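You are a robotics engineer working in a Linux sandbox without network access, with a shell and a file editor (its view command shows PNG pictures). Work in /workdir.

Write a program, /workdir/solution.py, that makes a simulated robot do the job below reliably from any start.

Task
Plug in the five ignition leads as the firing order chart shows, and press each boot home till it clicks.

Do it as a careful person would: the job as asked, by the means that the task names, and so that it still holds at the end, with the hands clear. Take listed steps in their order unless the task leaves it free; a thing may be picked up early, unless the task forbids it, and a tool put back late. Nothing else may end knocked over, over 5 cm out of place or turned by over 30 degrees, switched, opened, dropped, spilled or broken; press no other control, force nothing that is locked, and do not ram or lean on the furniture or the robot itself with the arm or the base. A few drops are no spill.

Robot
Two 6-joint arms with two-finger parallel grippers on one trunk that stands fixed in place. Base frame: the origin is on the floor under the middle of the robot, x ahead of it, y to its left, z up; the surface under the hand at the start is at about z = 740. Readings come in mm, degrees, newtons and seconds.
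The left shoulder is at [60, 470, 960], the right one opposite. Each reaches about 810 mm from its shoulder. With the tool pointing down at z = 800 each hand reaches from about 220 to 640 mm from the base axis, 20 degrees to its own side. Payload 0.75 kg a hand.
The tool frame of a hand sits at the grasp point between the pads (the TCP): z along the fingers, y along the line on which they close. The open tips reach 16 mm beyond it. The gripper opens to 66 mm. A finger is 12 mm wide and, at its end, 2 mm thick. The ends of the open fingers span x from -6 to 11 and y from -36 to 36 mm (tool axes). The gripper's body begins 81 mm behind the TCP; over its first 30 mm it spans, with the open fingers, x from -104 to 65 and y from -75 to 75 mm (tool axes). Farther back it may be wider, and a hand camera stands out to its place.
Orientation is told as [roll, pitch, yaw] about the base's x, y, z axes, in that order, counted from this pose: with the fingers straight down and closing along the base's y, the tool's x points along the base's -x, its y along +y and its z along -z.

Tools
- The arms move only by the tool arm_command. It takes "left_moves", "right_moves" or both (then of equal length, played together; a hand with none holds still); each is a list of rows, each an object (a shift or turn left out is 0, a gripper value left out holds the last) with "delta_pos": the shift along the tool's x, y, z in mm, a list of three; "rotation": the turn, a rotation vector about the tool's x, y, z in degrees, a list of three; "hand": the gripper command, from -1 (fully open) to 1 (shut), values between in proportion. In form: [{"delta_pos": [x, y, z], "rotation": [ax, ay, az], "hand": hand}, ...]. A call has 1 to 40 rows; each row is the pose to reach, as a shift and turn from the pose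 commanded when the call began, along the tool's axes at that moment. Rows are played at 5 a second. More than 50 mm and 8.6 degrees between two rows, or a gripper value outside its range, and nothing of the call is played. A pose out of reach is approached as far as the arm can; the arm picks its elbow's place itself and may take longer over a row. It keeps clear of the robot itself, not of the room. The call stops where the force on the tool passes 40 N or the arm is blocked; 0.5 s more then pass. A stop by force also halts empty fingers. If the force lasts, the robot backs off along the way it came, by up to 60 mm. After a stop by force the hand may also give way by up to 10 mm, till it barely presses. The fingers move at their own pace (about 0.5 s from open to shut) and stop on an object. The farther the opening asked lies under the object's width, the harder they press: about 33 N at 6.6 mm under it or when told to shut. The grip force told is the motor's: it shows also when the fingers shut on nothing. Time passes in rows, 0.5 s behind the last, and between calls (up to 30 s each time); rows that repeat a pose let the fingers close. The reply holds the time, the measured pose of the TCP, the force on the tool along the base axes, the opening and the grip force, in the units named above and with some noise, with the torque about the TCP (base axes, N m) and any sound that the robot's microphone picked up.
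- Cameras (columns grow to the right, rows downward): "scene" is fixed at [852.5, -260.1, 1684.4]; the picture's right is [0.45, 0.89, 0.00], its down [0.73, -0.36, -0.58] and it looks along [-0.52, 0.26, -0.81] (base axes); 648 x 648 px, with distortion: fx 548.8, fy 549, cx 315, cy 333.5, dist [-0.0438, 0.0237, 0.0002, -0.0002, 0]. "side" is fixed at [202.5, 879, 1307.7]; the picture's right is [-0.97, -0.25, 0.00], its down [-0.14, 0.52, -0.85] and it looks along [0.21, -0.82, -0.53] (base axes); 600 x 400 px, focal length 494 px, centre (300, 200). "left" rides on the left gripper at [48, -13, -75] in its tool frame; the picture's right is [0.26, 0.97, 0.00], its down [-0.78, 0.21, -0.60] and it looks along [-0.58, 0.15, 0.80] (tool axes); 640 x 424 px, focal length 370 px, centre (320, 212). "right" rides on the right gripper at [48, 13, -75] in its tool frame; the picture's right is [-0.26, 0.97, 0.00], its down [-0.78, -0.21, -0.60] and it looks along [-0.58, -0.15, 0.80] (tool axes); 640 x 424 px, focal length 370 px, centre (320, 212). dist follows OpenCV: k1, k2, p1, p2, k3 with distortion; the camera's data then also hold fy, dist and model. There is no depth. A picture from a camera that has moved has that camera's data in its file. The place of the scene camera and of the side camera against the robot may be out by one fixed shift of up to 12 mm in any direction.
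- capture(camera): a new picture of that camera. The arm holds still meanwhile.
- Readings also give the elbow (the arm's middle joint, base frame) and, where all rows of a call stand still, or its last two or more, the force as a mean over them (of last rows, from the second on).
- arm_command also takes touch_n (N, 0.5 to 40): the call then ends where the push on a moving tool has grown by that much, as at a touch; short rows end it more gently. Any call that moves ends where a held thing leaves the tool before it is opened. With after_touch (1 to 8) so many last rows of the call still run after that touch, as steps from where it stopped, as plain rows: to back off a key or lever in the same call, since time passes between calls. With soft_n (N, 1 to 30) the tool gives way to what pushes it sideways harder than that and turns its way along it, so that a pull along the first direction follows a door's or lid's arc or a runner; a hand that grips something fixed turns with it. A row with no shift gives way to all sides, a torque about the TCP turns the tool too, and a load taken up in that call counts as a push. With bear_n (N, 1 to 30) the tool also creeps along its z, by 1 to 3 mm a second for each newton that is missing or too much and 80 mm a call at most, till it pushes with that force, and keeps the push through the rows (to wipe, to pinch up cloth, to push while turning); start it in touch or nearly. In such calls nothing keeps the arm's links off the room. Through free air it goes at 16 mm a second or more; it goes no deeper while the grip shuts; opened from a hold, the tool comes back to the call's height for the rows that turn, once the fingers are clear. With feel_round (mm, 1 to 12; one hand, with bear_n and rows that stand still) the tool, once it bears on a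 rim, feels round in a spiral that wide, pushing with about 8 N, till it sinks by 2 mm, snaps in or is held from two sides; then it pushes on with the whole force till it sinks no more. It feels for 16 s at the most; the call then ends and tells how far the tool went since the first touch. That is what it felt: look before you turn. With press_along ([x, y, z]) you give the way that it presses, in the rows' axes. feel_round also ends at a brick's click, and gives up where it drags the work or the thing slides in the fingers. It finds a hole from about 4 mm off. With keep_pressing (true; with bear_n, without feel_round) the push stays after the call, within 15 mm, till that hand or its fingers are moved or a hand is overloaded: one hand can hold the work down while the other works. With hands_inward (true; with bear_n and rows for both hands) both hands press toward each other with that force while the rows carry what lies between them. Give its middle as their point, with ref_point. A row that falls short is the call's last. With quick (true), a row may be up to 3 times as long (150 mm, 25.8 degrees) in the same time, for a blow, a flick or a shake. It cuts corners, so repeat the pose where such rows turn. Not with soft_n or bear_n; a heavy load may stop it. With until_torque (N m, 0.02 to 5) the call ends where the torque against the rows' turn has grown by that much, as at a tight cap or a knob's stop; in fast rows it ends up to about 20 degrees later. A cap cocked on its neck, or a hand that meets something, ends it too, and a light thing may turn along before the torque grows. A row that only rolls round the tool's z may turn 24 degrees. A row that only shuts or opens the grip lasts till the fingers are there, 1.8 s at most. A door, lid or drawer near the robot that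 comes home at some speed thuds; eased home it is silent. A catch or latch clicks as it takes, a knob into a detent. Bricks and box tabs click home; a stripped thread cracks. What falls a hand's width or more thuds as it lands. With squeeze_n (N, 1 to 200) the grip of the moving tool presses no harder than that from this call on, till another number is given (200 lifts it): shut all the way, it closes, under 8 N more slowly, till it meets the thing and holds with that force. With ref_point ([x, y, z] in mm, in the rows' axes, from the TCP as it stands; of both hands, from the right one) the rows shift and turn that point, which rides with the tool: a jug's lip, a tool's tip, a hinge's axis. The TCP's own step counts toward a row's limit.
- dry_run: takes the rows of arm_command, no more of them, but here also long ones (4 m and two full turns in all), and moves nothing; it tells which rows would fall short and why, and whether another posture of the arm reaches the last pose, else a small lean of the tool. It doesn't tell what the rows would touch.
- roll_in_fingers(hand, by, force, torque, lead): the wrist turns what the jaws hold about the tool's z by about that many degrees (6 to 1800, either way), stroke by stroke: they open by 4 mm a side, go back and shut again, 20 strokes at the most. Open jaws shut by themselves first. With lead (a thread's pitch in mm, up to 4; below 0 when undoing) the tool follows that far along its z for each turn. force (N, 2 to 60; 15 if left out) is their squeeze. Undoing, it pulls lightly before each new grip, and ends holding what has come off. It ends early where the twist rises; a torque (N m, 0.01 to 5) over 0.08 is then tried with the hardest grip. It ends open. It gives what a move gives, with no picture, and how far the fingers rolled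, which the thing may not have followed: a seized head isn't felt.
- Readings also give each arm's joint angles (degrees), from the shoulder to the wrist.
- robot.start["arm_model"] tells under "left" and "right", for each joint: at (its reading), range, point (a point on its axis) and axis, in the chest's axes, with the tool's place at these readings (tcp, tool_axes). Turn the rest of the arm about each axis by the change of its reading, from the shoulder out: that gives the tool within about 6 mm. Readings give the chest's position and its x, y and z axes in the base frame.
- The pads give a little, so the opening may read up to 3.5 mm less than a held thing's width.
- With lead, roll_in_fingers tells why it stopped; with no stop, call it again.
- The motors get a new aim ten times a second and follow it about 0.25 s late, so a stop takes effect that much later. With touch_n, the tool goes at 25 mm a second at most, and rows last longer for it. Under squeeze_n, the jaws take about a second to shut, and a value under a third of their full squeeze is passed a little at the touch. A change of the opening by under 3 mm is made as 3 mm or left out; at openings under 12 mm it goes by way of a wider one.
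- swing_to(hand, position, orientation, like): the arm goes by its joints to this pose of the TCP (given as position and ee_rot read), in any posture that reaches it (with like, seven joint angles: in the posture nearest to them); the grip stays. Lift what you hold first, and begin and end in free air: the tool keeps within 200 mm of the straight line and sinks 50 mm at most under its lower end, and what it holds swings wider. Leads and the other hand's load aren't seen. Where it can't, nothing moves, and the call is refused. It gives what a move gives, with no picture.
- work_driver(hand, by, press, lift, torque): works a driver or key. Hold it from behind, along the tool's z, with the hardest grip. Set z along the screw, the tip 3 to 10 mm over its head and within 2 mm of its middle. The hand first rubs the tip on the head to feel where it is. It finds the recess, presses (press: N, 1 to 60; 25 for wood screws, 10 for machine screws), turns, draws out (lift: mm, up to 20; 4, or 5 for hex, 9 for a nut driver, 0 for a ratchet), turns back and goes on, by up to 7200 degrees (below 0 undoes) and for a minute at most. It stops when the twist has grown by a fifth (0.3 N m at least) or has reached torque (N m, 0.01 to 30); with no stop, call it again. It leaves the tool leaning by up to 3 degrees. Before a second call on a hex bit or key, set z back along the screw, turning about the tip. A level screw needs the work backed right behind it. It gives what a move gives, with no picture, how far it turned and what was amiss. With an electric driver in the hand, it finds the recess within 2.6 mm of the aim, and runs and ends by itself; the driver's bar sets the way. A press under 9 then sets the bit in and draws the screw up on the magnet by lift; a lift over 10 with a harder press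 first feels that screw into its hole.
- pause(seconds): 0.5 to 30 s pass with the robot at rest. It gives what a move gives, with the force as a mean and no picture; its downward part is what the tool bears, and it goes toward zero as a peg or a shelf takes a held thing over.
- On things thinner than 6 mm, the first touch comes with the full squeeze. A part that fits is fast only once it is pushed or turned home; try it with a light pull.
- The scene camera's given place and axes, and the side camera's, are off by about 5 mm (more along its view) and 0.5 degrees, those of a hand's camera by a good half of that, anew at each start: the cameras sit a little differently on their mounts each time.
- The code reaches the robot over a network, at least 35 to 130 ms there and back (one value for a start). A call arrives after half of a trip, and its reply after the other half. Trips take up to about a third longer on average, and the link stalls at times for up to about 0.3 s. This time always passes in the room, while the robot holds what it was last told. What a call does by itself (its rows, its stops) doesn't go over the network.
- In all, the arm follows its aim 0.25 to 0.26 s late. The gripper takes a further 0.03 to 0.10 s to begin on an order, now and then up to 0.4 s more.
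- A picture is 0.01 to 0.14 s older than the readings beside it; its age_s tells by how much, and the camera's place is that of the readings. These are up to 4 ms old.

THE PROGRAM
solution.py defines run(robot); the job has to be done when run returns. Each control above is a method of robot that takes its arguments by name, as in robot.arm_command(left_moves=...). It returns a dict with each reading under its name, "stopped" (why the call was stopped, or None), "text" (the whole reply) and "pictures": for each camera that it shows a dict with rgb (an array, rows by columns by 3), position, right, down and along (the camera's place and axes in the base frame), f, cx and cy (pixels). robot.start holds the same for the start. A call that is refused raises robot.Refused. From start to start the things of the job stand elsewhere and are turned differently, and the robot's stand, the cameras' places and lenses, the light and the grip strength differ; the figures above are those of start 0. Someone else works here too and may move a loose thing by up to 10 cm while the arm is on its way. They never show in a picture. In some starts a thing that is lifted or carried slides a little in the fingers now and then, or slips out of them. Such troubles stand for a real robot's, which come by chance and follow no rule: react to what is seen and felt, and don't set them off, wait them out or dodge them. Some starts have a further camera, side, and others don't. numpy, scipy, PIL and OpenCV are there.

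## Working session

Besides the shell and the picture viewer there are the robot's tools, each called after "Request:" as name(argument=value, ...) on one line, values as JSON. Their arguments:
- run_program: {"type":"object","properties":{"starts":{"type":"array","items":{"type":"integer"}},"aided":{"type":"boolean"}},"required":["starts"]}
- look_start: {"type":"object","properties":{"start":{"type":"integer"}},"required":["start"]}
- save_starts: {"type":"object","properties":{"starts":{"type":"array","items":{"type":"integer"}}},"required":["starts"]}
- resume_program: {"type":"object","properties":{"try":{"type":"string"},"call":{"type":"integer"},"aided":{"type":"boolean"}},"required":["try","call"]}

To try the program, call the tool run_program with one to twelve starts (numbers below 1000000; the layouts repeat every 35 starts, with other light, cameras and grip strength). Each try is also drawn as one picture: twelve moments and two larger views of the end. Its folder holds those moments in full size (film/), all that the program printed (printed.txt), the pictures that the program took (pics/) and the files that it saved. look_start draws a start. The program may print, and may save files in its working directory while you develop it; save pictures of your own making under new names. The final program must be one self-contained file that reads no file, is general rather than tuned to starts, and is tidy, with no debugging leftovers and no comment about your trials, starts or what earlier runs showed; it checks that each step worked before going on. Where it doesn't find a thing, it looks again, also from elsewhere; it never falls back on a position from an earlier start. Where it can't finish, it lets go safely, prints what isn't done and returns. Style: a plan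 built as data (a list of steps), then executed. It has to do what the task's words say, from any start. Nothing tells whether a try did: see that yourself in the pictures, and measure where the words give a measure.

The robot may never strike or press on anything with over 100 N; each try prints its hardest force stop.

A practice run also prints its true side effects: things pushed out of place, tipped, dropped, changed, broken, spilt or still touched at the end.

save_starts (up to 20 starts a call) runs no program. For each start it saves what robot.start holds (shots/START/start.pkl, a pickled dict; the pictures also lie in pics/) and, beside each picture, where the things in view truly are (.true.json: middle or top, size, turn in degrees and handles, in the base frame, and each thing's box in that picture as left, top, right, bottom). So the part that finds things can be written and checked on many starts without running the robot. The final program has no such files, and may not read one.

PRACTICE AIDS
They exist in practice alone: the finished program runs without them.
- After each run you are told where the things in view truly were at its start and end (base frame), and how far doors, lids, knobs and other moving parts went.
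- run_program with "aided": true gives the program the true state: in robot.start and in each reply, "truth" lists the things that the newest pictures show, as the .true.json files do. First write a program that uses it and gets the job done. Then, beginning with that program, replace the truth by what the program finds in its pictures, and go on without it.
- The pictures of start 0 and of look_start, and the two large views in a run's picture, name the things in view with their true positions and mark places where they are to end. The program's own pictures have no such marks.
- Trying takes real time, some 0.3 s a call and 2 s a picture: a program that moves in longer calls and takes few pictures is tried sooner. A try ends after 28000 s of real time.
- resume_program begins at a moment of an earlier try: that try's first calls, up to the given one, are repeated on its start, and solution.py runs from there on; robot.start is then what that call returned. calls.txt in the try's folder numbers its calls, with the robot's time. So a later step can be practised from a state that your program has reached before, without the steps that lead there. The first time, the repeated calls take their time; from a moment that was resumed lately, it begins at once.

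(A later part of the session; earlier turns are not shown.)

```bash
cd /workdir; cat src/d_arm.py
```

```text
# ---------------------------------------------------------------------- arms

OPEN = 66.0
NO_PUSH = (np.zeros(3), np.zeros(3))  # a point and a force in the tool's frame
# One finger as seen in the tool's frame, with its pad at y = 0.
FINGER = np.array([(-5, 1, 16), (7.5, 0.7, 16), (7.5, 3, 16), (-5, 3, 16),
                   (-22, 4, -55), (29, 4, -45), (29, 19, -50), (-22, 19, -55)], float)


def fingers(width):
    return [(FINGER + Y * width / 2) * [1, side, 1] for side in (1, -1)]


def block(low, high, spacing=13):
    """Points on the faces of a box."""
    grid = np.stack(np.meshgrid(*[np.linspace(a, b, int((b - a) / spacing) + 2) for a, b in zip(low, high)],
                                indexing="ij"), -1)
    face = np.ones(grid.shape[:3], bool)
    face[1:-1, 1:-1, 1:-1] = False
    return grid[face]


MOTOR, RAIL = Box((-104, -22, -120), (-55, 22, -84)), Box((-18, -75, -99), (18, 75, -73))
SLAB = Box((-260, -600, 770), (180, 600, 830))  # carries the arms and may overhang the table; in the base frame


@lru_cache(None)
def hand_points(width, side):
    """Points on a hand in its tool frame: fingers, rail, camera, bracket and motor."""
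    rings = [finger[:4] * (1 - t) + finger[4:] * t for finger in fingers(width) for t in np.linspace(0, 1.35, 13)]
    return np.concatenate(rings + [(ring + np.roll(ring, 1, 0)) / 2 for ring in rings] + [
        block(*RAIL, 9), block((18, -13 * side - 12, -95), (65, -13 * side + 12, -72)), block(*MOTOR),
        block((-32, -32, -200), (32, 32, -99), 25)])


def hold_for(angle, bite):
    """A boot's frame in the tool's, held at this angle to the fingers and this far in from their corner."""
    along, out = turn(Y * angle) @ Z, turn(Y * angle) @ -X
    return pose(np.c_[-Y, -out, along], (FINGER[0] @ out - bite) * out + 19.5 * along)


def bite_of(hold):
    return -apply(inverse(hold), FINGER[0])[1]


def squared_hold(hold):
    """The same hold, with the boot's frame rolled to lie square to the fingers."""
    return boot_pose(hold[:3, 3], hold[:3, 2], np.cross(hold[:3, 2], -Y))


class Linkage:
    """An arm's six joints, as the robot describes them."""

    USED = [0, 1, 3, 4, 5, 6]
    MASSES = np.array([0, 0.8, 0.32, 0.41, 0.12, 0.62])  # kg
    GIVE = np.array([0.4, 0.15, 0.17, 0.65, 0.47, 1.0])  # degrees per N m
    FRICTION = np.array([0.29, 0.1, 0.45, 0.13, 0.13, 0.3])  # degrees

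    def __init__(self, model, chest):
        self.at, self.range = np.array(model["at"])[self.USED], np.array(model["range"])[self.USED]
        self.points = apply(chest, np.array(model["point"])[self.USED])
        self.axes = unit(np.array(model["axis"])[self.USED]) @ chest[:3, :3].T
        self.home = chest @ pose(squared_up(np.array(model["tool_axes"]).T), model["tcp"])

    def chain(self, q):
        """The tool's pose and each joint's point and axis."""
        T, points, axes = np.eye(4), np.empty((6, 3)), np.empty((6, 3))
        for k, R in enumerate(turn(self.axes * (q - self.at)[:, None])):
            points[k], axes[k] = apply(T, self.points[k]), T[:3, :3] @ self.axes[k]
            T = T @ pose(R, self.points[k] - R @ self.points[k])
        return T @ self.home, points, axes

    def tool(self, q):
        return self.chain(q)[0]

    def solve(self, goal, q):
        """The joint angles near q that come nearest to the goal, and whether they reach it."""
        for _ in range(30):
            T, points, axes = self.chain(q)
            miss = np.r_[3 * turn_of(goal[:3, :3] @ T[:3, :3].T), goal[:3, 3] - T[:3, 3]]
            if np.abs(miss).max() < 0.02:
                return q, True
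            J = np.vstack([3 * axes.T, np.radians(np.cross(axes, T[:3, 3] - points).T)])
            step = np.linalg.solve(J.T @ J + 0.003 * np.eye(6), J.T @ miss)
            q = q + step / max(1, np.abs(step).max() / 15)
        return q, False

    def ease(self, q):
        """Degrees to spare before a joint limit, the stretched elbow or the straight wrist."""
        return min((q - self.range[:, 0]).min() - 2, (self.range[:, 1] - q).min() - 2, q[2] - 24, q[4] - 9)

    def lead(self, q, way, push):
        """How far the soft joints' commands must lead to bear the arm, move it this way and push so."""
        T, points, axes = self.chain(q)
        middles = np.array([points[0], 0.3 * points[1] + 0.7 * points[2], *(points[2:5] + points[3:]) / 2,
                            apply(T, [-12, 0, -100])])

        def torques(places, forces):
            return np.einsum("jkd,jd->jk", np.cross(places - points[:, None], forces), axes) / 1000

        weight = np.triu(torques(middles, np.outer(self.MASSES, 9.81 * Z))).sum(1)
        pushing = torques(apply(T, push[0])[None], T[:3, :3] @ push[1])[:, 0]
        friction = self.FRICTION + [0, 0.09 * abs(weight[1] + pushing[1]), 0, 0, 0, 0]
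        return self.GIVE * (weight + pushing) + way * friction


class Arm:
    """An arm that learns from its views of the engine where its tool truly is."""

    # How far off the joint readings, the camera's mount and the base may be.
    DOUBT = np.array([1.5, 0.6, 0.8, 3, 2, 3] + [0.25] * 3 + [3] * 3 + [0.15, 0.15, 0.5] + [16] * 3)

    def __init__(self, robot, name, base):
        start = robot.start
        self.robot, self.name, self.side, self.base = robot, name, 1 if name == "left" else -1, base
        self.links = Linkage(start["arm_model"][name], pose(np.array(start["chest axes"]).T, start["chest position"]))
        self.errors, self.sightings, self.tan = np.zeros(18), [], None
        self.opening, self.boot, self.hold, self.other = OPEN, None, None, None
        self.way_out, self.heard = None, ""
        self.trim = np.zeros((2, 6))
        self.read(start)
        self.command, self.in_step = self.told, False
        self.mount = inverse(self.told) @ given_pose(start["pictures"][name])

    # What the readings tell

    def read(self, reply):
        axes = Rotation.from_euler("xyz", reply[self.name + "_ee_rot"], degrees=True).as_matrix() @ DOWN
        self.told = pose(axes, reply[self.name + "_position"])
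        self.q = self.links.solve(self.told, np.array(reply[self.name + "_joint angles"])[Linkage.USED])[0]
        self.width = reply[self.name + "_grip_width"]
        self.force = np.array(reply.get(self.name + "_mean force", reply[self.name + "_force"]))

    def call(self, control, **arguments):
        """Use one of the robot's controls and note whether both hands still hold what they held."""
        arms, trouble = (self, self.other), None
        try:
            reply = getattr(self.robot, control)(**arguments)
            self.heard += str(reply.get("heard") or "")
            for arm in arms:
                arm.read(reply)
            if reply["stopped"] or any("out of reach" in key for key in reply):
                trouble = f"the {self.name} arm was stopped: {reply['stopped'] or 'out of reach'}"
        except self.robot.Refused as refusal:
            trouble = f"the {self.name} arm refused: {refusal}"
        for arm in arms:
            if trouble and (arm is self or arm.name + "_moves" in arguments):
                arm.command, arm.in_step = arm.command_for(arm.q), False
        for arm in arms:
            if arm.boot and arm.width < 2:
                arm.boot, trouble = None, f"the boot slipped out of the {arm.name} hand"
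        if trouble:
            raise Trouble(trouble)

    def true_tool(self, q, errors=None):
        errors = self.errors if errors is None else errors
        return nudge(errors[12:]) @ self.base @ self.links.tool(q + errors[:6])

    @property
    def slab(self):
        return Box(*apply(nudge(self.errors[12:]) @ self.base, SLAB))

    def true_mount(self, errors=None):
        return self.mount @ nudge((self.errors if errors is None else errors)[6:12])

    @property
    def tool(self):
        return self.true_tool(self.q)

    def joints_for(self, goal, q=None):
        """The joint readings at which the tool truly is at the goal, and whether it gets there."""
        goal = inverse(nudge(self.errors[12:]) @ self.base) @ goal
        q, reached = self.links.solve(goal, (self.q if q is None else q) + self.errors[:6])
        return q - self.errors[:6], reached

    def follow(self, poses, q):
        """The least ease and the joint angles along straight moves through the poses; -1 if the arm cannot follow."""
        path = [] if q is None else [q]
        for T, in sweep([[T] for T in poses], 40, 10):
            q, reached = self.joints_for(T, q) if path else (None, False)
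            if not reached:
                return -1, []
            path.append(q)
        return min(self.links.ease(q) for q in path), path

    def posture(self, goal):
        """The joint angles at a goal that is come to with the fingers down, or None."""
        shoulder = apply(self.base, self.links.points[1])
        out = (goal[:3, 3] - shoulder) * [1, 1, 0]
        start = pose(leaning(heading_of(out), 0), shoulder + 380 * unit(out))
        q = self.joints_for(start, np.array([-self.side * heading_of(out), 10, 85, 0, 85, 0]))[0]
        for T, in sweep([[start], [goal]], 150, 15):
            q, reached = self.joints_for(T, q)
        return q if reached and self.links.ease(q) > 0 else None

    def points(self, q, width=None):
        """Points on the hand and the links."""
        T, joints, _ = self.links.chain(q + self.errors[:6])
        ends = joints[[1, 2, 4]]
        spines = [a + np.linspace(0, 1.1, 10)[:, None] * (b - a) for a, b in zip(ends, ends[1:])]
        links = [(spine[:, None] + circle(np.zeros(3), unit(spine[1] - spine[0]), 42, 50)[0]).reshape(-1, 3)
                 for spine in spines]
        hand = apply(T, hand_points(2 * round((self.width if width is None else width) / 2), self.side))
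        return apply(nudge(self.errors[12:]) @ self.base, np.concatenate([hand] + links))

    # Looking

    def measure_mount(self):
        """Note where the camera is said to sit on the tool; the arm must be at rest."""
        self.mount = inverse(self.told) @ given_pose(self.robot.capture(camera=self.name)["pictures"][self.name])

    def look(self):
        picture = self.robot.capture(camera=self.name)["pictures"][self.name]
        self.q = self.links.solve(given_pose(picture) @ inverse(self.mount), self.q)[0]
        view = View(picture, self.tool @ self.true_mount(), self.tan)
        for finger in fingers(self.width):
            view.cover(apply(self.tool, finger), 5 if len(self.sightings) > 3 else 14)
        return view

    def learn(self, fit):
        """Refine the arm's errors by one more sighting of the engine."""
        spread = np.linalg.inv(fit.information / 4 + 1e-4 * np.eye(6)) + np.diag([0.04] * 3 + [0.2] * 3) ** 2
        self.sightings.append((self.q, fit.pose, np.linalg.cholesky(np.linalg.inv(spread)).T))

        def misses(errors):
            mount = self.true_mount(errors)
            return np.concatenate([weight @ gap(camera, self.true_tool(q, errors) @ mount)
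                                   for q, camera, weight in self.sightings])

        for _ in range(3):
            miss, J = slopes(misses, self.errors)
            weight = np.repeat(1 / (1 + (miss.reshape(-1, 6) ** 2).sum(1) / 40), 6)
            self.errors = self.errors - np.linalg.solve(J.T @ (weight[:, None] * J) + np.diag(self.DOUBT ** -2),
                                                        J.T @ (weight * miss) + self.errors / self.DOUBT ** 2)

    def aimed(self, axes, target, distance, pixel_rise=14):
        """The tool pose with these axes whose camera sees the target clear of the fingers."""
        mount = self.true_mount()
        way = axes @ mount[:3, :3] @ turn(X * pixel_rise) @ Z
        return pose(axes, np.asarray(target) - way * distance - axes @ mount[:3, 3])

    # Moving

    def slab_gap(self, command, opening):
        """What a commanded pose has to spare before the robot finds it too near its own slab."""
        hand = apply(command, hand_points(2 * round(opening / 2), self.side))
        return min(SLAB.distance(hand).min() - 4, SLAB.distance(apply(command, -123 * Z)) - 82)

    def rows(self, commands):
        return [{"rotation": step[:3].tolist(), "delta_pos": step[3:].tolist(), "hand": 1 - 2 * self.opening / OPEN}
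                for step in (gap(self.command, T) for T in commands)]

    def command_for(self, q, way=0, push=NO_PUSH):
        """What to command so that the joints, moving this way (-1 to 1 each), come to q."""
        trim = self.trim[0] * (1 - way) / 2 + self.trim[1] * (1 + way) / 2
        return self.links.tool(q + self.links.lead(q, way, push) + trim)

    def bold_command(self, q, way):
        """The command that makes up for as much of the friction as the slab allows."""
        commands = (self.command_for(q, share * way) for share in (1, 0.7, 0.4))
        return next((T for T in commands if self.slab_gap(T, self.opening) > 0), self.command_for(q))

    def commands_along(self, poses):
        """The commands that lead through these poses and come to rest at the last."""
        path = [self.q]
        for T in poses:
            path.append(self.joints_for(T, path[-1])[0])
        if len(path) > 3:
            path[-1:] = [path[-1] + share * (path[-2] - path[-1]) for share in (0.4, 0.1, 0)]
        ways = np.clip(np.diff(path, axis=0) / 0.04, -1, 1)
        self.way, self.aim = ways[-1], path[-1]
        commands = [self.bold_command(q, way) for q, way in zip(path[1:], ways)]
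        return commands + [commands[-1]] * 2 + [self.command_for(path[-1])]

    def play(self, commands):
        play([self], [[T] for T in commands])

    def move(self, goal):
        move([self], [[goal]])

    def settle(self, goal, within=0.6, point=(0, 0, 0)):
        """Move to the goal and correct what friction leaves, until this point of the tool is there."""
        for _ in range(6):
            self.move(goal)
            if norm(apply(self.tool, point) - apply(goal, point)) < within:
                break
            miss = np.clip(self.aim - self.q, -0.4, 0.4)
            self.trim = np.clip(self.trim + 0.8 * miss * [self.way < -0.5, self.way > 0.5], -0.5, 0.5)

    def push(self, goal, point, force):
        """Command a pose close by, and this force at a point of the tool."""
        q = self.joints_for(goal)[0]
        way = np.clip((self.joints_for(shifted(goal, 10 * unit(force)))[0] - q) / 0.3, -1, 1)
        self.play([self.command_for(q, way, (point, goal[:3, :3].T @ force))] * 3)

    def swing(self, q):
        """Go by the joints; afterwards the commanded pose is known exactly."""
        self.command, self.in_step = self.command_for(q), True
        angles = Rotation.from_matrix(self.command[:3, :3] @ DOWN).as_euler("xyz", degrees=True)
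        self.call("swing_to", hand=self.name, position=self.command[:3, 3].tolist(), orientation=angles.tolist(),
                  like=np.insert(q, 2, 0).tolist())

    def grip(self, opening):
        self.opening, self.boot = opening, None
        self.play([self.command] * 5)

    def rest(self, seconds=0.5):
        self.call("pause", seconds=seconds)


def play(arms, commands):
    """Play poses that are given in the robot's own terms, one for each arm at a time."""
    commands = list(sweep([[arm.command for arm in arms], *commands], 49, 8.4))
    for first in range(0, len(commands), 40):
        moves = {}
        for arm, batch in zip(arms, zip(*commands[first:first + 40])):
            moves[arm.name + "_moves"], arm.command = arm.rows(batch), batch[-1]
        arms[0].call("arm_command", **moves)


def move(arms, stations):
    """Move the tools along straight lines through the stations and let them stand at the last."""
    paths = zip(*sweep([[arm.tool for arm in arms], *stations], 33, 6))
    play(arms, zip(*(arm.commands_along(path) for arm, path in zip(arms, paths))))
```

```bash
cd /workdir; cat src/e_room.py; cat dev/dv.py; cat dev/strip.py dev/t36.py dev/t37.py
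```

```text
# --------------------------------------------------------------- finding ways

Lead = namedtuple("Lead", "name boots sockets length")
# A short boot goes in first, since it is the easier one to draw out again.
LEADS = [Lead(f"red lead {n}", (SHORT, LONG), (f"tower {n}", f"well {n}"), 430) for n in WELLS]
LEADS.append(Lead("black lead", (BLACK, BLACK), ("coil", "centre tower"), 275))

# One end of a lead: the hand that plugs it in, with what heading and at what angle to the fingers.
# A hand that holds its boot askew may have to stop short of home and take it anew.
End = namedtuple("End", "boot socket arm heading angle stop_short", defaults=[0])
RELEASE = 28  # the opening with which a hand leaves a plugged boot
FIRM = 7  # how deep a boot has to be in its socket to stand by itself
BITE = 7.5  # how far in from the fingers' corner a boot's axis lies
ANGLES = {LONG.pin: (49, 52), SHORT.pin: (55, 60)}  # between the fingers and a boot, by the length of its pin


def cable_of(lead):
    return cable_between(*zip(lead.boots, (standing(SOCKETS[socket]) for socket in lead.sockets)), lead.length)


@lru_cache(None)
def arch_of(lead):
    """Points that fill the arch of a plugged lead."""
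    return np.concatenate([np.linspace(point, [*point[:2], 110], 8) for point in cable_of(lead)])


def least_distance(solids, points):
    return min((solid.distance(points).min(initial=np.inf) for solid in solids), default=np.inf)


def furniture_distance(points, floor=0.0):
    """How near the points come to the engine, the table and the chart that leans back behind the engine."""
    behind = points[np.abs(points[:, 1] + 80) < 330]
    chart = 0.9 * (155 + 0.5 * behind[:, 2] - behind[:, 0]).min(initial=np.inf) if len(behind) else np.inf
    return min(ENGINE.distance(points).min(), points[:, 2].min() - floor, chart)


def socket_poses(end, hold):
    """The tool's poses short of the socket, over it and with the boot home."""
    home = standing(SOCKETS[end.socket], end.heading) @ inverse(hold)
    back = turn(Z * end.heading) @ -X
    return (shifted(home, Z * (end.boot.pin + 40) + 40 * back), shifted(home, Z * (end.boot.pin + 10)),
            shifted(home, Z * end.stop_short), shifted(home, Z * (25 + end.stop_short) + 45 * back))


class Way:
    """One way for a hand to plug in an end, rated by how much it has to spare (1 is plenty, 0 nothing)."""

    def __init__(self, end, hold):
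        self.end, self.spare, self.rooms = end, -1, {}
        arm, poses = end.arm, socket_poses(end, hold)
        ease, path = arm.follow(poses, arm.posture(poses[0]))
        if ease < 0:
            return
        hands = np.concatenate([arm.points(q, RELEASE) for q in path])
        pins = np.linspace(*(apply(T @ hold, end.boot.tip) for T in poses[:2]), 5)
        points, self.hands = np.r_[hands[norm(hands - SOCKETS[end.socket]) > 26], pins], hands[::7]
        self.points = points[(norm(points[:, :2] - [50, -60]) < 240) & (points[:, 2] < 340)]
        self.parts = ease, furniture_distance(points)
        self.spare = min(ease / 14, (furniture_distance(points) - 2) / 9, arm.slab.distance(hands).min() / 20 - 1, 1)

    def rating(self, leads):
        """The rating once these leads are in."""
        for lead in leads:
            if lead.name not in self.rooms and self.spare > 0:
                solids = [solid for end in zip(lead.boots, lead.sockets) for solid in seated_solids(*end)]
                self.rooms[lead.name] = ((least_distance(solids, self.points) - 2) / 10,
                                         cKDTree(cable_of(lead)).query(self.points)[0].min())
        rooms = [self.rooms[lead.name] for lead in leads if self.spare > 0]
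        crowding = sum(0.1 * (1 - ramp(cable, 5, 40)) for _, cable in rooms)
        spare = min([self.spare] + [boots for boots, _ in rooms])
        return spare * (1 - crowding) if spare > 0 else spare


def headings_for(arm):
    return -arm.side * np.arange(-30, 121, 7.5)


def ranked(ways, leads):
    """The ways that work once these leads are in, best first."""
    return sorted((way for way in ways if way.rating(leads) > 0), key=lambda way: -way.rating(leads))


def arrange(arms, leads, done):
    """The order of the leads and the ways of plugging them in that leave the most to spare."""
    ways = {}
    for lead, k, arm in product(leads, (0, 1), arms):
        boot, socket = lead.boots[k], lead.sockets[k]
        ways[socket, arm] = ranked((Way(End(boot, socket, arm, heading, angle), hold_for(angle, BITE))
                                    for heading in headings_for(arm) for angle in ANGLES[boot.pin]), [])

    @lru_cache(None)
    def apart(a, b):
        return ramp(cKDTree(a.hands).query(b.hands, distance_upper_bound=90)[0].min(), 40, 80)

    @lru_cache(None)
    def best_pair(lead, before):
        leads, best = done + list(before), (np.inf, None)
        for hands in (arms, arms[::-1]):
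            for pair in product(*(ranked(ways[choice], leads)[:6] for choice in zip(lead.sockets, hands))):
                cost = sum(1 / way.rating(leads) + 0.002 * abs(way.end.heading + 55 * way.end.arm.side) for way in pair)
                if cost < best[0] and apart(*pair) > 0 and cost / apart(*pair) < best[0]:
                    best = cost / apart(*pair), [way.end for way in pair]
        return best

    def steps(order):
        return [best_pair(lead, frozenset(order[:k])) for k, lead in enumerate(order)]

    order = min(permutations(leads), key=lambda order: sum(cost for cost, _ in steps(order)))
    return [(lead, ends) for lead, (_, ends) in zip(order, steps(order))]


class Room:
    """What stands in the way of one or both arms. A held lead ends in the other hand, at the anchor, or dangles."""

    VIAS = ((0.1, 0.9), (0.5,), (0, 1), (0, 0.5, 1), (0, 0.5), (0.5, 1), (0,), (1,))
    DANGLING = np.array([(150, 0, 0), (190, 0, -100), (150, 50, -200), (150, -50, -200), (120, 50, -280), (120, -50, -280)])

    def __init__(self, arms, solids, cables, anchor, length):
        self.arms, self.solids, self.anchor, self.length = arms, solids + [arms[0].slab], anchor, length
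        self.still = cKDTree(arms[0].other.points(arms[0].other.q))
        self.cables = cKDTree(np.concatenate([[(0, 0, -100)], *cables]))

    def holders(self, qs):
        """The arms that hold a boot, each with its tool's pose."""
        moving = dict(zip(self.arms, qs))
        return [(arm, arm.true_tool(moving.get(arm, arm.q))) for arm in (self.arms[0], self.arms[0].other) if arm.boot]

    def span(self, qs):
        """The slack in a lead that is fast at both ends, and where each hand has the far end (0 is straight ahead)."""
        holders = self.holders(qs)
        ends = [apply(tool @ arm.hold, arm.boot.tail - 30 * Z) for arm, tool in holders]
        ends += [] if self.anchor is None else [self.anchor]
        if len(ends) < 2:
            return 1000, np.zeros(1)
        bearings = [heading_of(far - near) - facing(tool) for (_, tool), near, far in zip(holders, ends, ends[::-1])]
        return self.length - 85 - norm(ends[0] - ends[1]), wrapped(np.array(bearings))

    def margins(self, qs):
        """Millimetres to spare: from each arm to fixed things and to cables, between the arms, in the held lead."""
        margins, bodies, slack = [], [], self.span(qs)[0]
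        for arm, q in zip(self.arms, qs):
            points = arm.points(q)
            if arm.boot:
                points = np.r_[points, apply(arm.true_tool(q) @ arm.hold, [arm.boot.tip, arm.boot.tip / 2])]
            margins += [min(furniture_distance(points), least_distance(self.solids, points[points[:, 2] < 220])) - 20,
                        min(self.cables.query(points, distance_upper_bound=70)[0].min(), 70) - 35]
            bodies.append(points)
        other = self.still if len(bodies) == 1 else cKDTree(bodies[1])
        return np.array(margins + [min(other.query(bodies[0], distance_upper_bound=80)[0].min(), 80) - 45, slack])

    def crowding(self, qs, margins):
        """How likely a cable is brushed, snagged or strained."""
        cables, holders = margins[1:-2:2], self.holders(qs)
        total = (4 - ramp(cables, -30, 30) - 3 * ramp(cables, -35, -20)).sum() + 1 - ramp(margins[-1], -10, 40)
        if len(holders) == 1 and self.anchor is None and self.arms[0].boot:
            lead = holders[0][1][:3, 3] + self.DANGLING @ turn(Z * facing(holders[0][1])).T
            lead[:, 2] = np.maximum(lead[:, 2], 60)
            total += 2 - 2 * ramp(min(furniture_distance(lead), self.cables.query(lead)[0].min()), 10, 50)
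        return total

    def cost(self, stations, least, limit):
        """The cost of moving through the stations; infinite if a margin is too small or the lead winds round a hand."""
        total, qs = 0, [arm.q for arm in self.arms]
        eases, bearings = [min(arm.links.ease(arm.q) - 1, 0) for arm in self.arms], self.span(qs)[1]
        widest = np.maximum(np.abs(bearings) + 5, 145)
        for poses in sweep(stations, 40, 10):
            before, (qs, reached) = qs, zip(*(arm.joints_for(T, q) for arm, T, q in zip(self.arms, poses, qs)))
            if not all(reached) or any(arm.links.ease(q) < ease for arm, q, ease in zip(self.arms, qs, eases)):
                return np.inf
            margins, bearings = self.margins(qs), bearings + wrapped(self.span(qs)[1] - bearings)
            total += 10 + 0.3 * np.abs(np.subtract(qs, before)).max() + 40 * self.crowding(qs, margins)
            if (margins < least(poses)).any() or (np.abs(bearings) > widest).any() or total > limit:
                return np.inf
        return total

    @staticmethod
    def via(start, goal, share, spread, random):
        """A random pose on the way from start to goal; at either end it lies back along the fingers."""
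        if share in (0, 1):
            back = (start, goal)[share] @ nudge([0, 0, 0, 0, 0, -random.uniform(0, 130)])
            return shifted(back, Z * random.uniform(0, 90))
        T = blend(start, goal, share)
        if random.random() < 0.5:
            T = pose(leaning(facing(T) + random.normal(0, 15 * spread), random.uniform(0, 45)), T[:3, 3])
        return shifted(T, random.normal(0, 50 * spread, 3) + Z * random.uniform(0, 160))

    def route(self, goals, random, tries):
        """Stations that lead to the goals through free air, or None."""
        starts, qs = [arm.tool for arm in self.arms], [arm.posture(goal) for arm, goal in zip(self.arms, goals)]
        if any(q is None for q in qs):
            return None
        ends = (starts, self.margins([arm.q for arm in self.arms])), (goals, self.margins(qs))
        if (ends[1][1] < [-18, -35] * len(qs) + [-20, -25]).any():
            return None

        def least(poses):
            """Margins may be short at either end of the way, but have to grow with the distance from it."""
            bounds = [margins + rate * np.r_[np.repeat([norm((A - B)[:3, 3]) for A, B in zip(poses, end)], 2), 0, 0]
                      for end, margins in ends]
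            return np.minimum(np.min(bounds, axis=0) - 4, 0)

        best, lowest, found = None, np.inf, 0
        for k in range(tries):
            rate, shares = 0.2 - 0.2 * ramp(k, 0.4 * tries, 0.8 * tries), self.VIAS[k % len(self.VIAS)] if k else ()
            vias = [[self.via(A, B, share, min(k / 30, 1.5), random) for A, B in zip(starts, goals)] for share in shares]
            cost = self.cost([starts, *vias, goals], least, lowest)
            if cost < lowest:
                best, lowest, found = [*vias, goals], cost, found or k + 1
            if best and (k > found + 60 * len(qs) or lowest < 16 * len([*sweep([starts, goals], 40, 10)])):
                break
        note("route", [arm.name for arm in self.arms], found, k, lowest)
        return best
"""Development helpers: logs, saved views and saved states."""
import sol, rec, pickle, copy, time, traceback, io, sys, os, re
from sol import *
LOG={'n':0,'base':0}
def fmt(x):
    return re.sub(r'np\.float(?:64|32)\(([^)]*)\)',r'\1',re.sub(r'array\((\[[^)]*\])\)',r'\1',re.sub(r'(\d\.\d\d)\d+',r'\1',re.sub(r' +',' ',str(x)))))
def instrument(robot,base=0):
    out=sys.stdout; rec.tolog(); r=rec.Rec(robot); r.n=base; f=open('V.pk','wb'); look=Arm.look; LOG['r']=r; LOG['out']=out
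    def look2(a):
        v=look(a); pickle.dump((LOG['n'],a.name,v.rgb,v.pose,a.tool,a.width,a.hold if a.boot else None,a.boot and tuple(a.boot),a.tan,v.focal,v.centre),f); f.flush()
        print(f'v{LOG["n"]}@{r.n}',end=' '); LOG['n']+=1; return v
    Arm.look=look2
    def note(*w):
        if w[0]=='==':
            if r.last.get('time',0)>1900 and w[2]=='clear_hands': raise Cap
            w+=(f'call {r.n} t={r.last.get("time",0):.0f} cpu={time.process_time():.0f}',)
            if LOG.get('job') and LOG['job'].arms: save(f's{r.n}',LOG['job'],quiet=True)
        print(*[fmt(x) for x in w])
    sol.note=note
    init=Job.__init__
    def init2(s,robot): init(s,robot); LOG['job']=s
    Job.__init__=init2
    return r
class P(pickle.Pickler):
    def persistent_id(s,o): return 'robot' if isinstance(o,rec.Rec) else None
def save(name,*things,quiet=False):
    os.makedirs('st',exist_ok=True)
    with open('st/'+name+'.st','wb') as f: P(f).dump(things)
    if not quiet: print('saved',name,'call',LOG['r'].n)
def load(path,robot=None):
    class U(pickle.Unpickler):
        def persistent_load(s,i): return robot
    out=U(open(path,'rb')).load(); LOG['job']=out[0]; return out
def views(d):
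    out=[]
    with open(d+'/V.pk','rb') as f:
        while True:
            try: out.append(pickle.load(f))
            except Exception: return out
def truth(r,tag=''):
    t=r.capture(camera='scene').get('truth') or []
    print(tag,[(x['name'].split()[0][0]+x['name'].split()[1][0],x['centre'],x.get('tilt')) for x in t if 'boot' in x['name']])
class Cap(BaseException): pass
def full(robot):
    robot=instrument(robot)
    try: sol.run(robot)
    except Cap: print('capped: time')
    except Exception: traceback.print_exc(file=sys.stdout); save('crash',LOG['job'])
def resume(robot,run,call):
    """Go on from a saved step."""
    robot=instrument(robot,call); job,=load(f'/workdir/runs/{run}/st/s{call}.st',robot)
    prep=sol.Job; sol.Job=lambda robot: job; ex=sol.execute
    sol.execute=lambda steps: None if steps[0].topic in('the engine','the left arm','the right arm') or (steps[0].topic=='the order' and job.order) else (setattr(sol,'Job',prep),ex(steps))[1]
    try: sol.run(robot)
    except Exception: traceback.print_exc(file=sys.stdout); sol.Job=prep; save('crash',job)
"""Build the final program: src without the development notes."""
import ast,glob,re
s=''.join(open(f).read().rstrip('\n')+'\n\n\n' for f in sorted(glob.glob('/workdir/src/[a-y]*.py')))
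lines=s.split('\n'); kill=set()
for n in ast.walk(ast.parse(s)):
    if isinstance(n,ast.Expr) and isinstance(n.value,ast.Call) and getattr(n.value.func,'id','')=='note' or \
       isinstance(n,ast.Assign) and getattr(n.targets[0],'attr','')=='parts':
        kill|=set(range(n.lineno-1,n.end_lineno))
s=re.sub(r'\n{4,}','\n\n\n','\n'.join(l for k,l in enumerate(lines) if k not in kill)).rstrip('\n')+'\n'
compile(s,'x','exec'); open('/workdir/dev/final.py','w').write(s); print(len(s.split('\n')),'lines; longest',max(map(len,s.split('\n'))))
import sys,glob,time; from dv import *
C={**pickle.load(open('charts0.pk','rb')),**pickle.load(open('charts1.pk','rb'))}
def raw(self,goal):
    shoulder = apply(self.base, self.links.points[1])
    out = (goal[:3, 3] - shoulder) * [1, 1, 0]
    start = pose(leaning(heading_of(out), 0), shoulder + 380 * unit(out))
    q = self.joints_for(start, np.array([-self.side * heading_of(out), 10, 85, 0, 85, 0]))[0]
    for T, in sweep([[start], [goal]], 150, 15):
        q, reached = self.joints_for(T, q)
    return q,reached
for d,k in () if __name__!="__main__" else (('037_start58',0),('037_start52',1)):
    d='/workdir/runs/'+d; F=C[d]
    f=sorted(glob.glob(d+'/st/s*.st'),key=lambda s:int(s.split('/s')[-1][:-3]))[-1]; job,=load(f); h=job.arms[k]
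    print(h.links.range.tolist(), h.links.points.round(), h.links.home[:3,3], h.links.at)
    edge = h.side * (CHART_HALF - 15) * Y + 1.5 * X
    for up in (60,120,200):
        for lean in (70,85,100,115):
            tool=F @ pose(leaning(-90 * h.side, lean), edge + up * Z); q,r=raw(h,tool); print(up,lean,q.round(),r,round(h.links.ease(q)))
import sys,glob,time; from dv import *
from t36 import raw, C
seen=set()
for d,F in sorted(C.items(),reverse=True):
    L=int(d.split('start')[1])%35
    if L in seen: continue
    seen.add(L)
    f=sorted(glob.glob(d+'/st/s*.st'),key=lambda s:int(s.split('/s')[-1][:-3]))[-1]; job,=load(f); job.chart=F
    for arm in job.arms:
        corner=job.chart_corner(arm); h=arm.other
        if not (corner[1]>150 or corner[1]<-270) or corner[0]>195: continue
        top=apply(F,[0,h.side*190,300]); head=heading_of(top-apply(h.base,h.links.points[1])); res=[]
        for lean in (60,71,80,90):
            A=leaning(head,lean); q,r=raw(h,pose(A,top-A@[11,0,0])); res.append((lean,q[1:3].round().tolist(),r))
        print(L,h.name,corner[:2].round(),arm.base[:2,3].round(),round(norm(top-apply(h.base,h.links.points[1]))),res)
```

```bash
cd /workdir; cp solution.py dev/resume_chart.py; python3 dev/strip.py; cp dev/final.py solution.py; cat src/c_view.py
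```

```text
1993 lines; longest 126
# ------------------------------------------------------------------ pictures

def given_pose(picture):
    return pose(squared_up(np.c_[picture["right"], picture["down"], picture["along"]]), picture["position"])


class View:
    """A picture, with its camera's pose in the engine's frame."""

    def __init__(self, picture, camera, tan=None):
        self.pose, self.tan = camera, tan
        self.rgb = np.ascontiguousarray(picture["rgb"])
        self.focal = np.array([picture["f"], picture.get("fy", picture["f"])])
        self.centre = np.array([picture["cx"], picture["cy"]]) - 0.5
        self.distortion = np.array(picture.get("dist", np.zeros(5)), float)
        self.covered = np.zeros(self.rgb.shape[:2], np.uint8)
        soft = cv2.GaussianBlur(self.rgb.astype(np.float32), (0, 0), 0.7)
        # brightness, redness, yellowness
        self.tones = np.dstack([soft.sum(2) + 60, 4 * (soft[..., 0] - soft[..., 1]), 4 * (soft[..., 1] - soft[..., 2])])

    @property
    def eye(self):
        return self.pose[:3, 3]

    @cached_property
    def hues(self):
        """Red over green, green over blue and brightness, as logarithms."""
        logs = np.log(cv2.GaussianBlur(self.rgb.astype(np.float32), (0, 0), 0.6) + 8)
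        return np.dstack([logs[..., 0] - logs[..., 1], logs[..., 1] - logs[..., 2], logs.mean(2)])

    def table_hues(self):
        """The hues at places where the bare table should show."""
        points = np.mgrid[-140:141:10, -400:301:10, 0:1].reshape(3, -1).T.astype(float)
        points = points[(PLATE.distance(points) > 12) & ~hidden(points, self.eye, ENGINE.solids)]
        pixels = self.project(points)
        return self.sample(pixels, self.hues)[self.shows(pixels)]

    @cached_property
    def colours(self):
        """How red, black and brass each pixel is, judged against the table's tan."""
        red, yellow, light = np.moveaxis(self.hues - self.tan, -1, 0)
        redness = ramp(red, 0.22, 0.45)
        black = np.maximum(ramp(-light, 0.1, 0.35) * ramp(-yellow - red, 0.05, 0.17), ramp(-light, 0.9, 1.3))
        brass = ramp(yellow, 0.08, 0.25)
        return {"red": redness, "brass": brass * (1 - redness), "black": black * (1 - redness) * (1 - brass)}

    def project(self, points, camera=None):
        local = apply(inverse(self.pose if camera is None else camera), points)
        flat = local[..., :2] / np.maximum(local[..., 2:], 1.0)
        r2 = np.minimum((flat ** 2).sum(-1, keepdims=True), 2.0)
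        k1, k2, _, _, k3 = self.distortion
        return flat * (1 + r2 * (k1 + r2 * (k2 + r2 * k3))) * self.focal + self.centre

    def rays(self, pixels):
        bent = flat = (np.asarray(pixels, float) - self.centre) / self.focal
        k1, k2, _, _, k3 = self.distortion
        for _ in range(4):
            r2 = (flat ** 2).sum(-1, keepdims=True)
            flat = bent / (1 + r2 * (k1 + r2 * (k2 + r2 * k3)))
        return unit(np.concatenate([flat, np.ones_like(flat[..., :1])], -1) @ self.pose[:3, :3].T)

    def on_level(self, pixels, z):
        """Where the rays of these pixels meet the level z."""
        rays = self.rays(pixels)
        return self.eye + rays * (z - self.eye[2]) / np.minimum(rays[..., 2:], -1e-3)

    def shows(self, pixels, border=3):
        """Which pixels lie in the picture and are not covered."""
        size = np.array(self.covered.shape[::-1])
        u, v = np.moveaxis(np.clip(np.round(pixels), 0, size - 1).astype(int), -1, 0)
        return ((pixels > border) & (pixels < size - 1 - border)).all(-1) & (self.covered[v, u] == 0)

    def cover(self, points, margin=4):
        """Mark the convex body round these points as standing in the way."""
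        hull = cv2.convexHull(np.clip(self.project(points), -5000, 5000).astype(np.int32))
        cv2.fillConvexPoly(self.covered, hull, 1)
        cv2.polylines(self.covered, [hull], True, 1, 2 * margin)

    def sample(self, pixels, image=None):
        flat = np.asarray(pixels, np.float32).reshape(-1, 2)
        image = self.tones if image is None else image
        padded = np.pad(flat, ((0, -len(flat) % 256), (0, 0))).reshape(-1, 256, 2)
        values = cv2.remap(image, padded, None, cv2.INTER_LINEAR, borderMode=cv2.BORDER_REPLICATE)
        return values.reshape(-1, *image.shape[2:])[:len(flat)].reshape(*np.shape(pixels)[:-1], *image.shape[2:])

    def edge_pixels(self, points, tangents, camera=None):
        """Pixels and normals of model edges; a circle's normals point outward."""
        pixels = self.project(points, camera)
        along = unit(self.project(points + 0.1 * tangents, camera) - pixels)
        return pixels, np.c_[-along[:, 1], along[:, 0]]

    def nearest_edges(self, pixels, normals, reach, strength, colours=None):
        """Seek along each normal for an edge, best one that borders on the given colour: its pixel and trust."""
        steps = np.arange(-reach - 0.5, reach + 0.75, 0.5)
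        lines = pixels[:, None] + steps[:, None] * normals[:, None]
        tones = np.mean([self.sample(lines + k * normals[:, None, ::-1] * [1, -1]) for k in (-1, 0, 1)], axis=0)
        rise, steps = strength(tones[:, 2:] - tones[:, :-2]) / tones[..., :1].mean(1), steps[1:-1]
        peaks = 1.0 * (rise[:, 1:-1] >= rise[:, 2:]) * (rise[:, 1:-1] > rise[:, :-2])
        for colour in set(() if colours is None else colours):
            sides = [self.sample(lines[:, 2:-2] + k * normals[:, None], self.colours[colour]) for k in (-1.5, 1.5)]
            peaks *= np.where(colours[:, None] == colour, 0.3 + 0.7 * ramp(np.maximum(*sides), 0.1, 0.6), 1)
        merit = peaks * np.sqrt(np.maximum(rise[:, 1:-1], 0)) * np.exp(-1.4 * (steps[1:-1] / reach) ** 2)
        each, best = np.arange(len(rise)), merit.argmax(1)
        a, b, c = (rise[each, best + k] for k in range(3))
        offset = steps[best + 1] + 0.25 * np.clip((a - c) / np.minimum(a - 2 * b + c, -1e-9), -1, 1)
        return pixels + offset[:, None] * normals, np.clip((b - 0.012) / 0.05, 0, 1) * peaks[each, best]

    def edge_maps(self, blur):
        """How strongly an edge runs through each pixel, for eight directions of its normal."""
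        gx, gy = (cv2.Sobel(self.tones, -1, *order) / 8 / self.tones[..., :1] for order in ((1, 0), (0, 1)))
        across = [np.minimum(norm(gx * np.float32(np.cos(a)) + gy * np.float32(np.sin(a))) / 0.08, 1)
                  for a in np.arange(8) * np.pi / 8]
        return np.array([cv2.GaussianBlur(across[k] - 0.7 * across[k - 4], (0, 0), blur) * (self.covered == 0)
                         for k in range(8)])


def direction_bins(normals):
    return np.round(np.arctan2(normals[:, 1], normals[:, 0]) * 8 / np.pi).astype(int) % 8


Fit = namedtuple("Fit", "pose information count share")


def fit_engine(view, camera, reaches, stiffness=1.0):
    """The camera pose near the given one at which the engine's edges meet those of the picture."""
    prior, x = np.diag([0.5, 0.5, 0.5, 0.05, 0.05, 0.05]) * stiffness, np.zeros(6)
    for reach in reaches:
        now = camera @ nudge(x)
        points, tangents, dark = ENGINE.outline(now[:3, 3])
        pixels, normals = view.edge_pixels(points, tangents, now)
        seen = view.shows(pixels)
        if seen.sum() < 30:
            return Fit(camera, np.zeros((6, 6)), 0, 0)
        points, normals, dark = points[seen], normals[seen], dark[seen]
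        found, trust = view.nearest_edges(pixels[seen], normals, reach,
                                          lambda g: np.where(dark[:, None], g[..., 0], norm(g)))
        for _ in range(3):
            miss, J = slopes(lambda v: ((view.project(points, camera @ nudge(v)) - found) * normals).sum(1), x)
            weight = trust / (1 + (miss / max(0.6, reach / 4)) ** 2) ** 2
            information = J.T @ (weight[:, None] * J)
            x = x - np.linalg.solve(information + prior, J.T @ (weight * miss) + prior @ x)
    return Fit(camera @ nudge(x), information, weight.sum(), weight.mean())


def seek_engine_from_hand(view):
    """Fit the engine in a picture whose camera pose may be out by centimetres and several degrees."""
    reach, fits = 48, []  # in steps of three pixels
    maps = np.pad(view.edge_maps(2.5)[:, 1::3, 1::3], ((0, 0), (reach, reach), (reach, reach)))
    for shifts in ((0,), (-14, 0, 14), (-42, -28, -14, 0, 14, 28, 42)):
        guesses = []
        for shift in product(shifts, shifts, (-18, 0, 18)):
            place = view.pose @ nudge([0, 0, 0, *shift])
            outline = ENGINE.outline(place[:3, 3])[:2]
            for roll in (-9, -6, -3, 0, 3, 6, 9):
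                camera = place @ nudge([0, 0, roll, 0, 0, 0])
                pixels, normals = view.edge_pixels(*outline, camera)
                seen = ((pixels > 0) & (pixels < 2 * view.centre - 3)).all(1)
                votes = np.zeros((2 * reach + 1,) * 2, np.float32)
                for (u, v), k in zip((pixels[seen] / 3).astype(int), direction_bins(normals[seen])):
                    votes += maps[k, v:v + 2 * reach + 1, u:u + 2 * reach + 1]
                dv, du = np.degrees(np.subtract(np.unravel_index(votes.argmax(), votes.shape), reach) * 2.7 / view.focal)
                guesses.append((votes.max(), camera @ nudge([dv, -du, 0, 0, 0, 0])))
        guesses.sort(key=lambda guess: -guess[0])
        fits += [fit_engine(view, camera, (14, 10, 7, 5, 3, 2, 2)) for _, camera in guesses[:4 + len(shifts)]]
        best = max(fits, key=lambda fit: fit.count)
        if best.share > 0.42:
            break
    return best


def seek_engine_on_table(picture):
    """Search the table in a fixed camera's picture: the engine's pose in the base frame, and the fit."""
    view = View(picture, given_pose(picture))
    maps, best = view.edge_maps(1.2), (-np.inf, None)
    size = np.array(maps.shape[:0:-1])
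    places = np.mgrid[250:600:4, -250:300:4, TABLE_Z:TABLE_Z + 1].reshape(3, -1).T
    for yaw in (0, -4, 4, -8, 8):
        middle = pose(turn(Z * yaw), places.mean(0))
        points, tangents, _ = ENGINE.outline(apply(inverse(middle), view.eye))
        points, tangents = points[::3] @ middle[:3, :3].T, tangents[::3] @ middle[:3, :3].T
        bins = direction_bins(view.edge_pixels(points + middle[:3, 3], tangents)[1])
        votes = np.zeros(len(places))
        for point, k in zip(points, bins):
            u, v = np.clip(np.round(view.project(places + point)), 0, size - 1).astype(int).T
            votes += maps[k, v, u] / len(points)
        if votes.max() > best[0]:
            best = votes.max(), pose(middle[:3, :3], places[votes.argmax()])
    fit = fit_engine(view, inverse(best[1]) @ view.pose, (4, 3, 2, 2))
    return view.pose @ inverse(fit.pose), fit


def seek_chart(views):
    """Search behind the engine for the chart: its pose, and how well its edges show (0 to 1)."""
    best = np.array([205.0, -60, 0])
    for step, counts in ((7, (9, 28, 4)), (2, (4, 4, 4)), (0.7, (3, 3, 3))):
        maps = [view.edge_maps(0.6 + 0.6 * step) for view in views]
        xs, ys, yaws = (middle + size * np.arange(-count, count + 1)
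                        for middle, count, size in zip(best, counts, (step, step, 0.4 * step)))
        places, found = np.array(list(product(xs, ys, [0]))), []
        for yaw in yaws:
            frame, votes, shown = chart_pose(0, 0, yaw), 0, 100
            points = (places[:, None] + apply(frame, CHART_EDGES[0])).reshape(-1, 3)
            tangents = np.tile(CHART_EDGES[1] @ frame[:3, :3].T, (len(places), 1))
            for view, edges in zip(views, maps):
                pixels, normals = view.edge_pixels(points, tangents)
                seen, values = view.shows(pixels), np.zeros(len(points))
                u, v = np.round(pixels[seen]).astype(int).T
                values[seen] = edges[direction_bins(normals[seen]), v, u]
                votes, shown = votes + values.reshape(len(places), -1).sum(1), shown + seen.reshape(len(places), -1).sum(1)
            found.append(((votes / shown).max(), *places[(votes / shown).argmax(), :2], yaw))
        share, *best = max(found)
    return chart_pose(*best), share


def fit_boot(view, boot, guess, doubt, reach=3.0):
    """The boot's pose near the guess; doubt tells how far off that may be (turns and shifts, its own axes)."""
    prior, x = np.diag(1 / np.array(doubt, float) ** 2), np.zeros(6)
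    widest = np.clip(reach * view.focal[0] / norm(guess[:3, 3] - view.eye), 3, 24)
    for reach in [*np.round(np.geomspace(widest, 2, 3 + int(widest / 5))), 2]:
        now = guess @ nudge(x)
        points, tangents = boot.outline(apply(inverse(now), view.eye))
        pixels, normals = view.edge_pixels(points, tangents, inverse(now) @ view.pose)
        seen = view.shows(pixels)
        if seen.sum() < 10:
            return Fit(guess, prior, 0, 0)
        points, normals = points[seen], normals[seen]
        colours = np.where(points[:, 2] > 0.1, boot.pin_colour, boot.colour)
        found, trust = view.nearest_edges(pixels[seen], normals, reach, norm, colours)
        for _ in range(3):
            miss, J = slopes(lambda v: ((view.project(apply(guess @ nudge(v), points)) - found) * normals).sum(1), x)
            weight = trust / (1 + (miss / max(0.8, reach / 3)) ** 2) ** 2 * (2 / reach) ** 2
            information = J.T @ (weight[:, None] * J) + prior
            x = x - np.linalg.solve(information, J.T @ (weight * miss) + prior @ x)
    return Fit(guess @ nudge(x), information, weight.sum(), weight.mean())


def likeness(view, boot, places, ways):
    """How well the colours bear out boots that lie at these places and point these ways (0 to 1)."""
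    sight = unit(places - view.eye)
    across = unit(np.cross(ways, sight))

    def share(colour, offsets, heights, glints=0):
        u, h = np.array(list(product(offsets, heights)), float).T
        pixels = view.project(places[:, None] + u[:, None] * across[:, None] + h[:, None] * ways[:, None])
        values = np.where(view.shows(pixels, 0), view.sample(pixels, view.colours[colour]), 0.3)
        return np.sort(values.reshape(-1, len(offsets), len(heights)), axis=1)[:, glints:].mean((1, 2))

    r, p = boot.radius, boot.pin_radius
    body = (share(boot.colour, r * np.array([-0.7, 0.7]), (-3, -10, -18))
            + share(boot.colour, r * np.array([-0.35, 0, 0.35]), (-3, -10, -18), 1)) / 2
    neck = share(boot.colour, (-1.5, 1.5), (-26, -33, -40), 1)
    pin = share(boot.pin_colour, p * np.array([-0.6, 0, 0.6]), (0.45 * boot.pin, 0.8 * boot.pin), 1)
    spills = (share(boot.colour, (-1.35 * r, 1.35 * r), (-4, -16)) + share(boot.colour, (-8, 8), (-36,)),
              share(boot.pin_colour, (-p - 3, p + 3), (0.75 * boot.pin,)) + share(boot.pin_colour, (0,), (boot.pin + 5,)))
    # Much of the background is dark, so black beside a boot tells little against it.
    spill = sum(s * (0.1 if colour == "black" else 0.25) for s, colour in zip(spills, (boot.colour, boot.pin_colour)))
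    return body ** 1.5 * np.sqrt(neck * pin) * (1 - spill) ** 1.5 * (np.abs((ways * sight).sum(1)) < 0.9)


def blobs(view, colour):
    """The middles of the patches of one colour, each with half its width in pixels."""
    mask = (view.colours[colour] > 0.5) & (view.covered == 0)
    width = cv2.GaussianBlur(ndimage.distance_transform_edt(ndimage.binary_closing(mask)), (0, 0), 1)
    rows, columns = np.nonzero((width > 1.2) & (width == ndimage.maximum_filter(width, 7)))
    return zip(np.c_[columns, rows], width[rows, columns])


def directions(spacing, tilts):
    """Unit vectors round the compass at these angles below the level."""
    return np.array([turn(Z * heading) @ turn(Y * tilt) @ X for tilt in tilts
                     for heading in np.arange(0, 360, spacing / max(np.cos(np.radians(tilt)), 0.01))])


LYING, HANGING = directions(6, [0]), directions(12, [42, 54, 66, 78, 90])
ANY_WAY = directions(12, [-40, -20, 0, 20, 40, 60, 78])
DEPTHS = np.geomspace(80, 700, 45)


class Sighting(namedtuple("Sighting", "boot pose score view")):
    @property
    def middle(self):
        return apply(self.pose, -10 * Z)


def crossed(sightings):
    """The frame of a boot from several sightings, each of them unsure of its distance and its slant."""
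    sums = np.zeros((2, 3, 4))
    for sighting in sightings:
        ray, way = sighting.middle - sighting.view.eye, sighting.pose[:3, 2]
        normal = unit(np.cross(ray, way))
        sums[0] += (np.eye(3) - 0.99 * np.outer(ray, ray) / (ray @ ray)) @ np.c_[np.eye(3), sighting.middle] / (ray @ ray)
        sums[1] += (np.outer(normal, normal) + 0.1 * np.eye(3)) @ np.c_[np.eye(3), way] / (ray @ ray)
    middle, way = (np.linalg.solve(rows[:, :3], rows[:, 3]) for rows in sums)
    return boot_pose(middle + 10 * unit(way), way)


def agree(a, b):
    """Whether two sightings from different sides are of the same boot."""
    middle = apply(crossed([a, b]), -10 * Z)
    return (max(angle_between(middle - s.view.eye, s.middle - s.view.eye) for s in (a, b)) < 0.7
            and angle_between(a.pose[:3, 2], b.pose[:3, 2]) < 25)


def trace_cable(sightings):
    """Points along the first stretch of a boot's cable, followed in the pictures that show the boot."""
    boot, frame = sightings[0].boot, crossed(sightings)
    bends = np.unique([size * np.array(way) for size in (0.13, 0.33) for way in product((-1, 0, 1), repeat=3)], axis=0)
    paths, totals = apply(frame, [[boot.tail + 8 * Z, boot.tail]]), np.zeros(1)
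    for _ in range(26):
        before = unit(paths[:, -1] - paths[:, -2])[:, None]
        ways = unit(before + bends)
        points, likely = paths[:, -1:] + 8 * ways, 1
        for view in (sighting.view for sighting in sightings):
            across = 6.5 * unit(np.cross(ways, points - view.eye))
            left, middle, right = (view.sample(view.project(points + side * across), view.colours[boot.colour])
                                   for side in (-1, 0, 1))
            likely = likely * np.where(view.shows(view.project(points)), ramp(middle - (left + right) / 2, -0.1, 0.7), 0.4)
        totals = (totals[:, None] + likely - 2 * norm(ways - before) ** 2).ravel()
        # Of the paths that end alike, only the best is followed further.
        order, points = np.argsort(-totals)[:4000], points.reshape(-1, 3)
        best = order[np.sort(np.unique(np.round(points[order] / 2), axis=0, return_index=True)[1])[:300]]
        paths, totals = np.concatenate([paths[best // len(bends)], points[best, None]], axis=1), totals[best]
    return paths[0, 1:]


def sight_boot(view, boot, guess, doubt, reach=3.0):
    """Fit a boot and score it by its colours and edges (0 to 1)."""
    fit = fit_boot(view, boot, guess, doubt, reach)
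    colours = likeness(view, boot, fit.pose[None, :3, 3], fit.pose[None, :3, 2])[0]
    return Sighting(boot, fit.pose, colours * ramp(fit.share, 0.2, 0.8), view)


def spot_boots(view, boot, ways, allowed):
    """The boots that point one of these ways and lie at allowed places, best first."""
    guesses = []
    for colour, radius, height in ((boot.colour, boot.radius, -11), (boot.pin_colour, boot.pin_radius, boot.pin / 2)):
        for pixel, width in blobs(view, colour):
            ray = view.rays(pixel)
            points = view.on_level(pixel[None], boot.radius) if ways is LYING else view.eye + DEPTHS[:, None] * ray
            size = width * ((points - view.eye) @ view.pose[:3, 2]) / view.focal[0] / radius
            points = points[(size > (0.3 if colour == "brass" else 0.6)) & (size < 1.6) & (norm(points - view.eye) < 750)]
            points = points[allowed(points)] if len(points) else points
            if len(points):
                shifts = (-8, -4, 0, 4, 8) if height > 10 else (-4, 0, 4)
                k, w, h = (index.ravel() for index in np.meshgrid(range(len(points)), range(len(ways)), shifts))
                places = points[k] - ways[w] * (height + h)[:, None]
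                scores = likeness(view, boot, places, ways[w])
                # One picture tells little about the slant along the line of sight, so keep a guess for each.
                slants = np.round(3 * ways[w] @ ray)
                for best in ((scores * (slants == slant)).argmax() for slant in set(slants)):
                    if scores[best] > max(0.25, 0.7 * scores.max()):
                        guesses.append(Sighting(boot, boot_pose(places[best], ways[w[best]]), scores[best], view))

    def alike(a, b):
        return norm(unit(a.middle - view.eye) - unit(b.middle - view.eye)) * norm(a.middle - view.eye) < 12

    tried, found = [], []
    doubt = [4, 15, 1, 3, 3, 3] if ways is LYING else [15, 15, 1, 20, 20, 20]
    for guess in sorted(guesses, key=lambda g: -g.score):
        same = [other for other in tried if alike(guess, other)]
        if len(same) < 6 and all(angle_between(guess.pose[:3, 2], other.pose[:3, 2]) > 10 for other in same):
            tried.append(guess)
    for sighting in sorted((sight_boot(view, boot, guess.pose, doubt) for guess in tried), key=lambda s: -s.score):
        if sighting.score > 0.22 and not any(alike(sighting, other) for other in found):
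            found.append(sighting)
    return found
```

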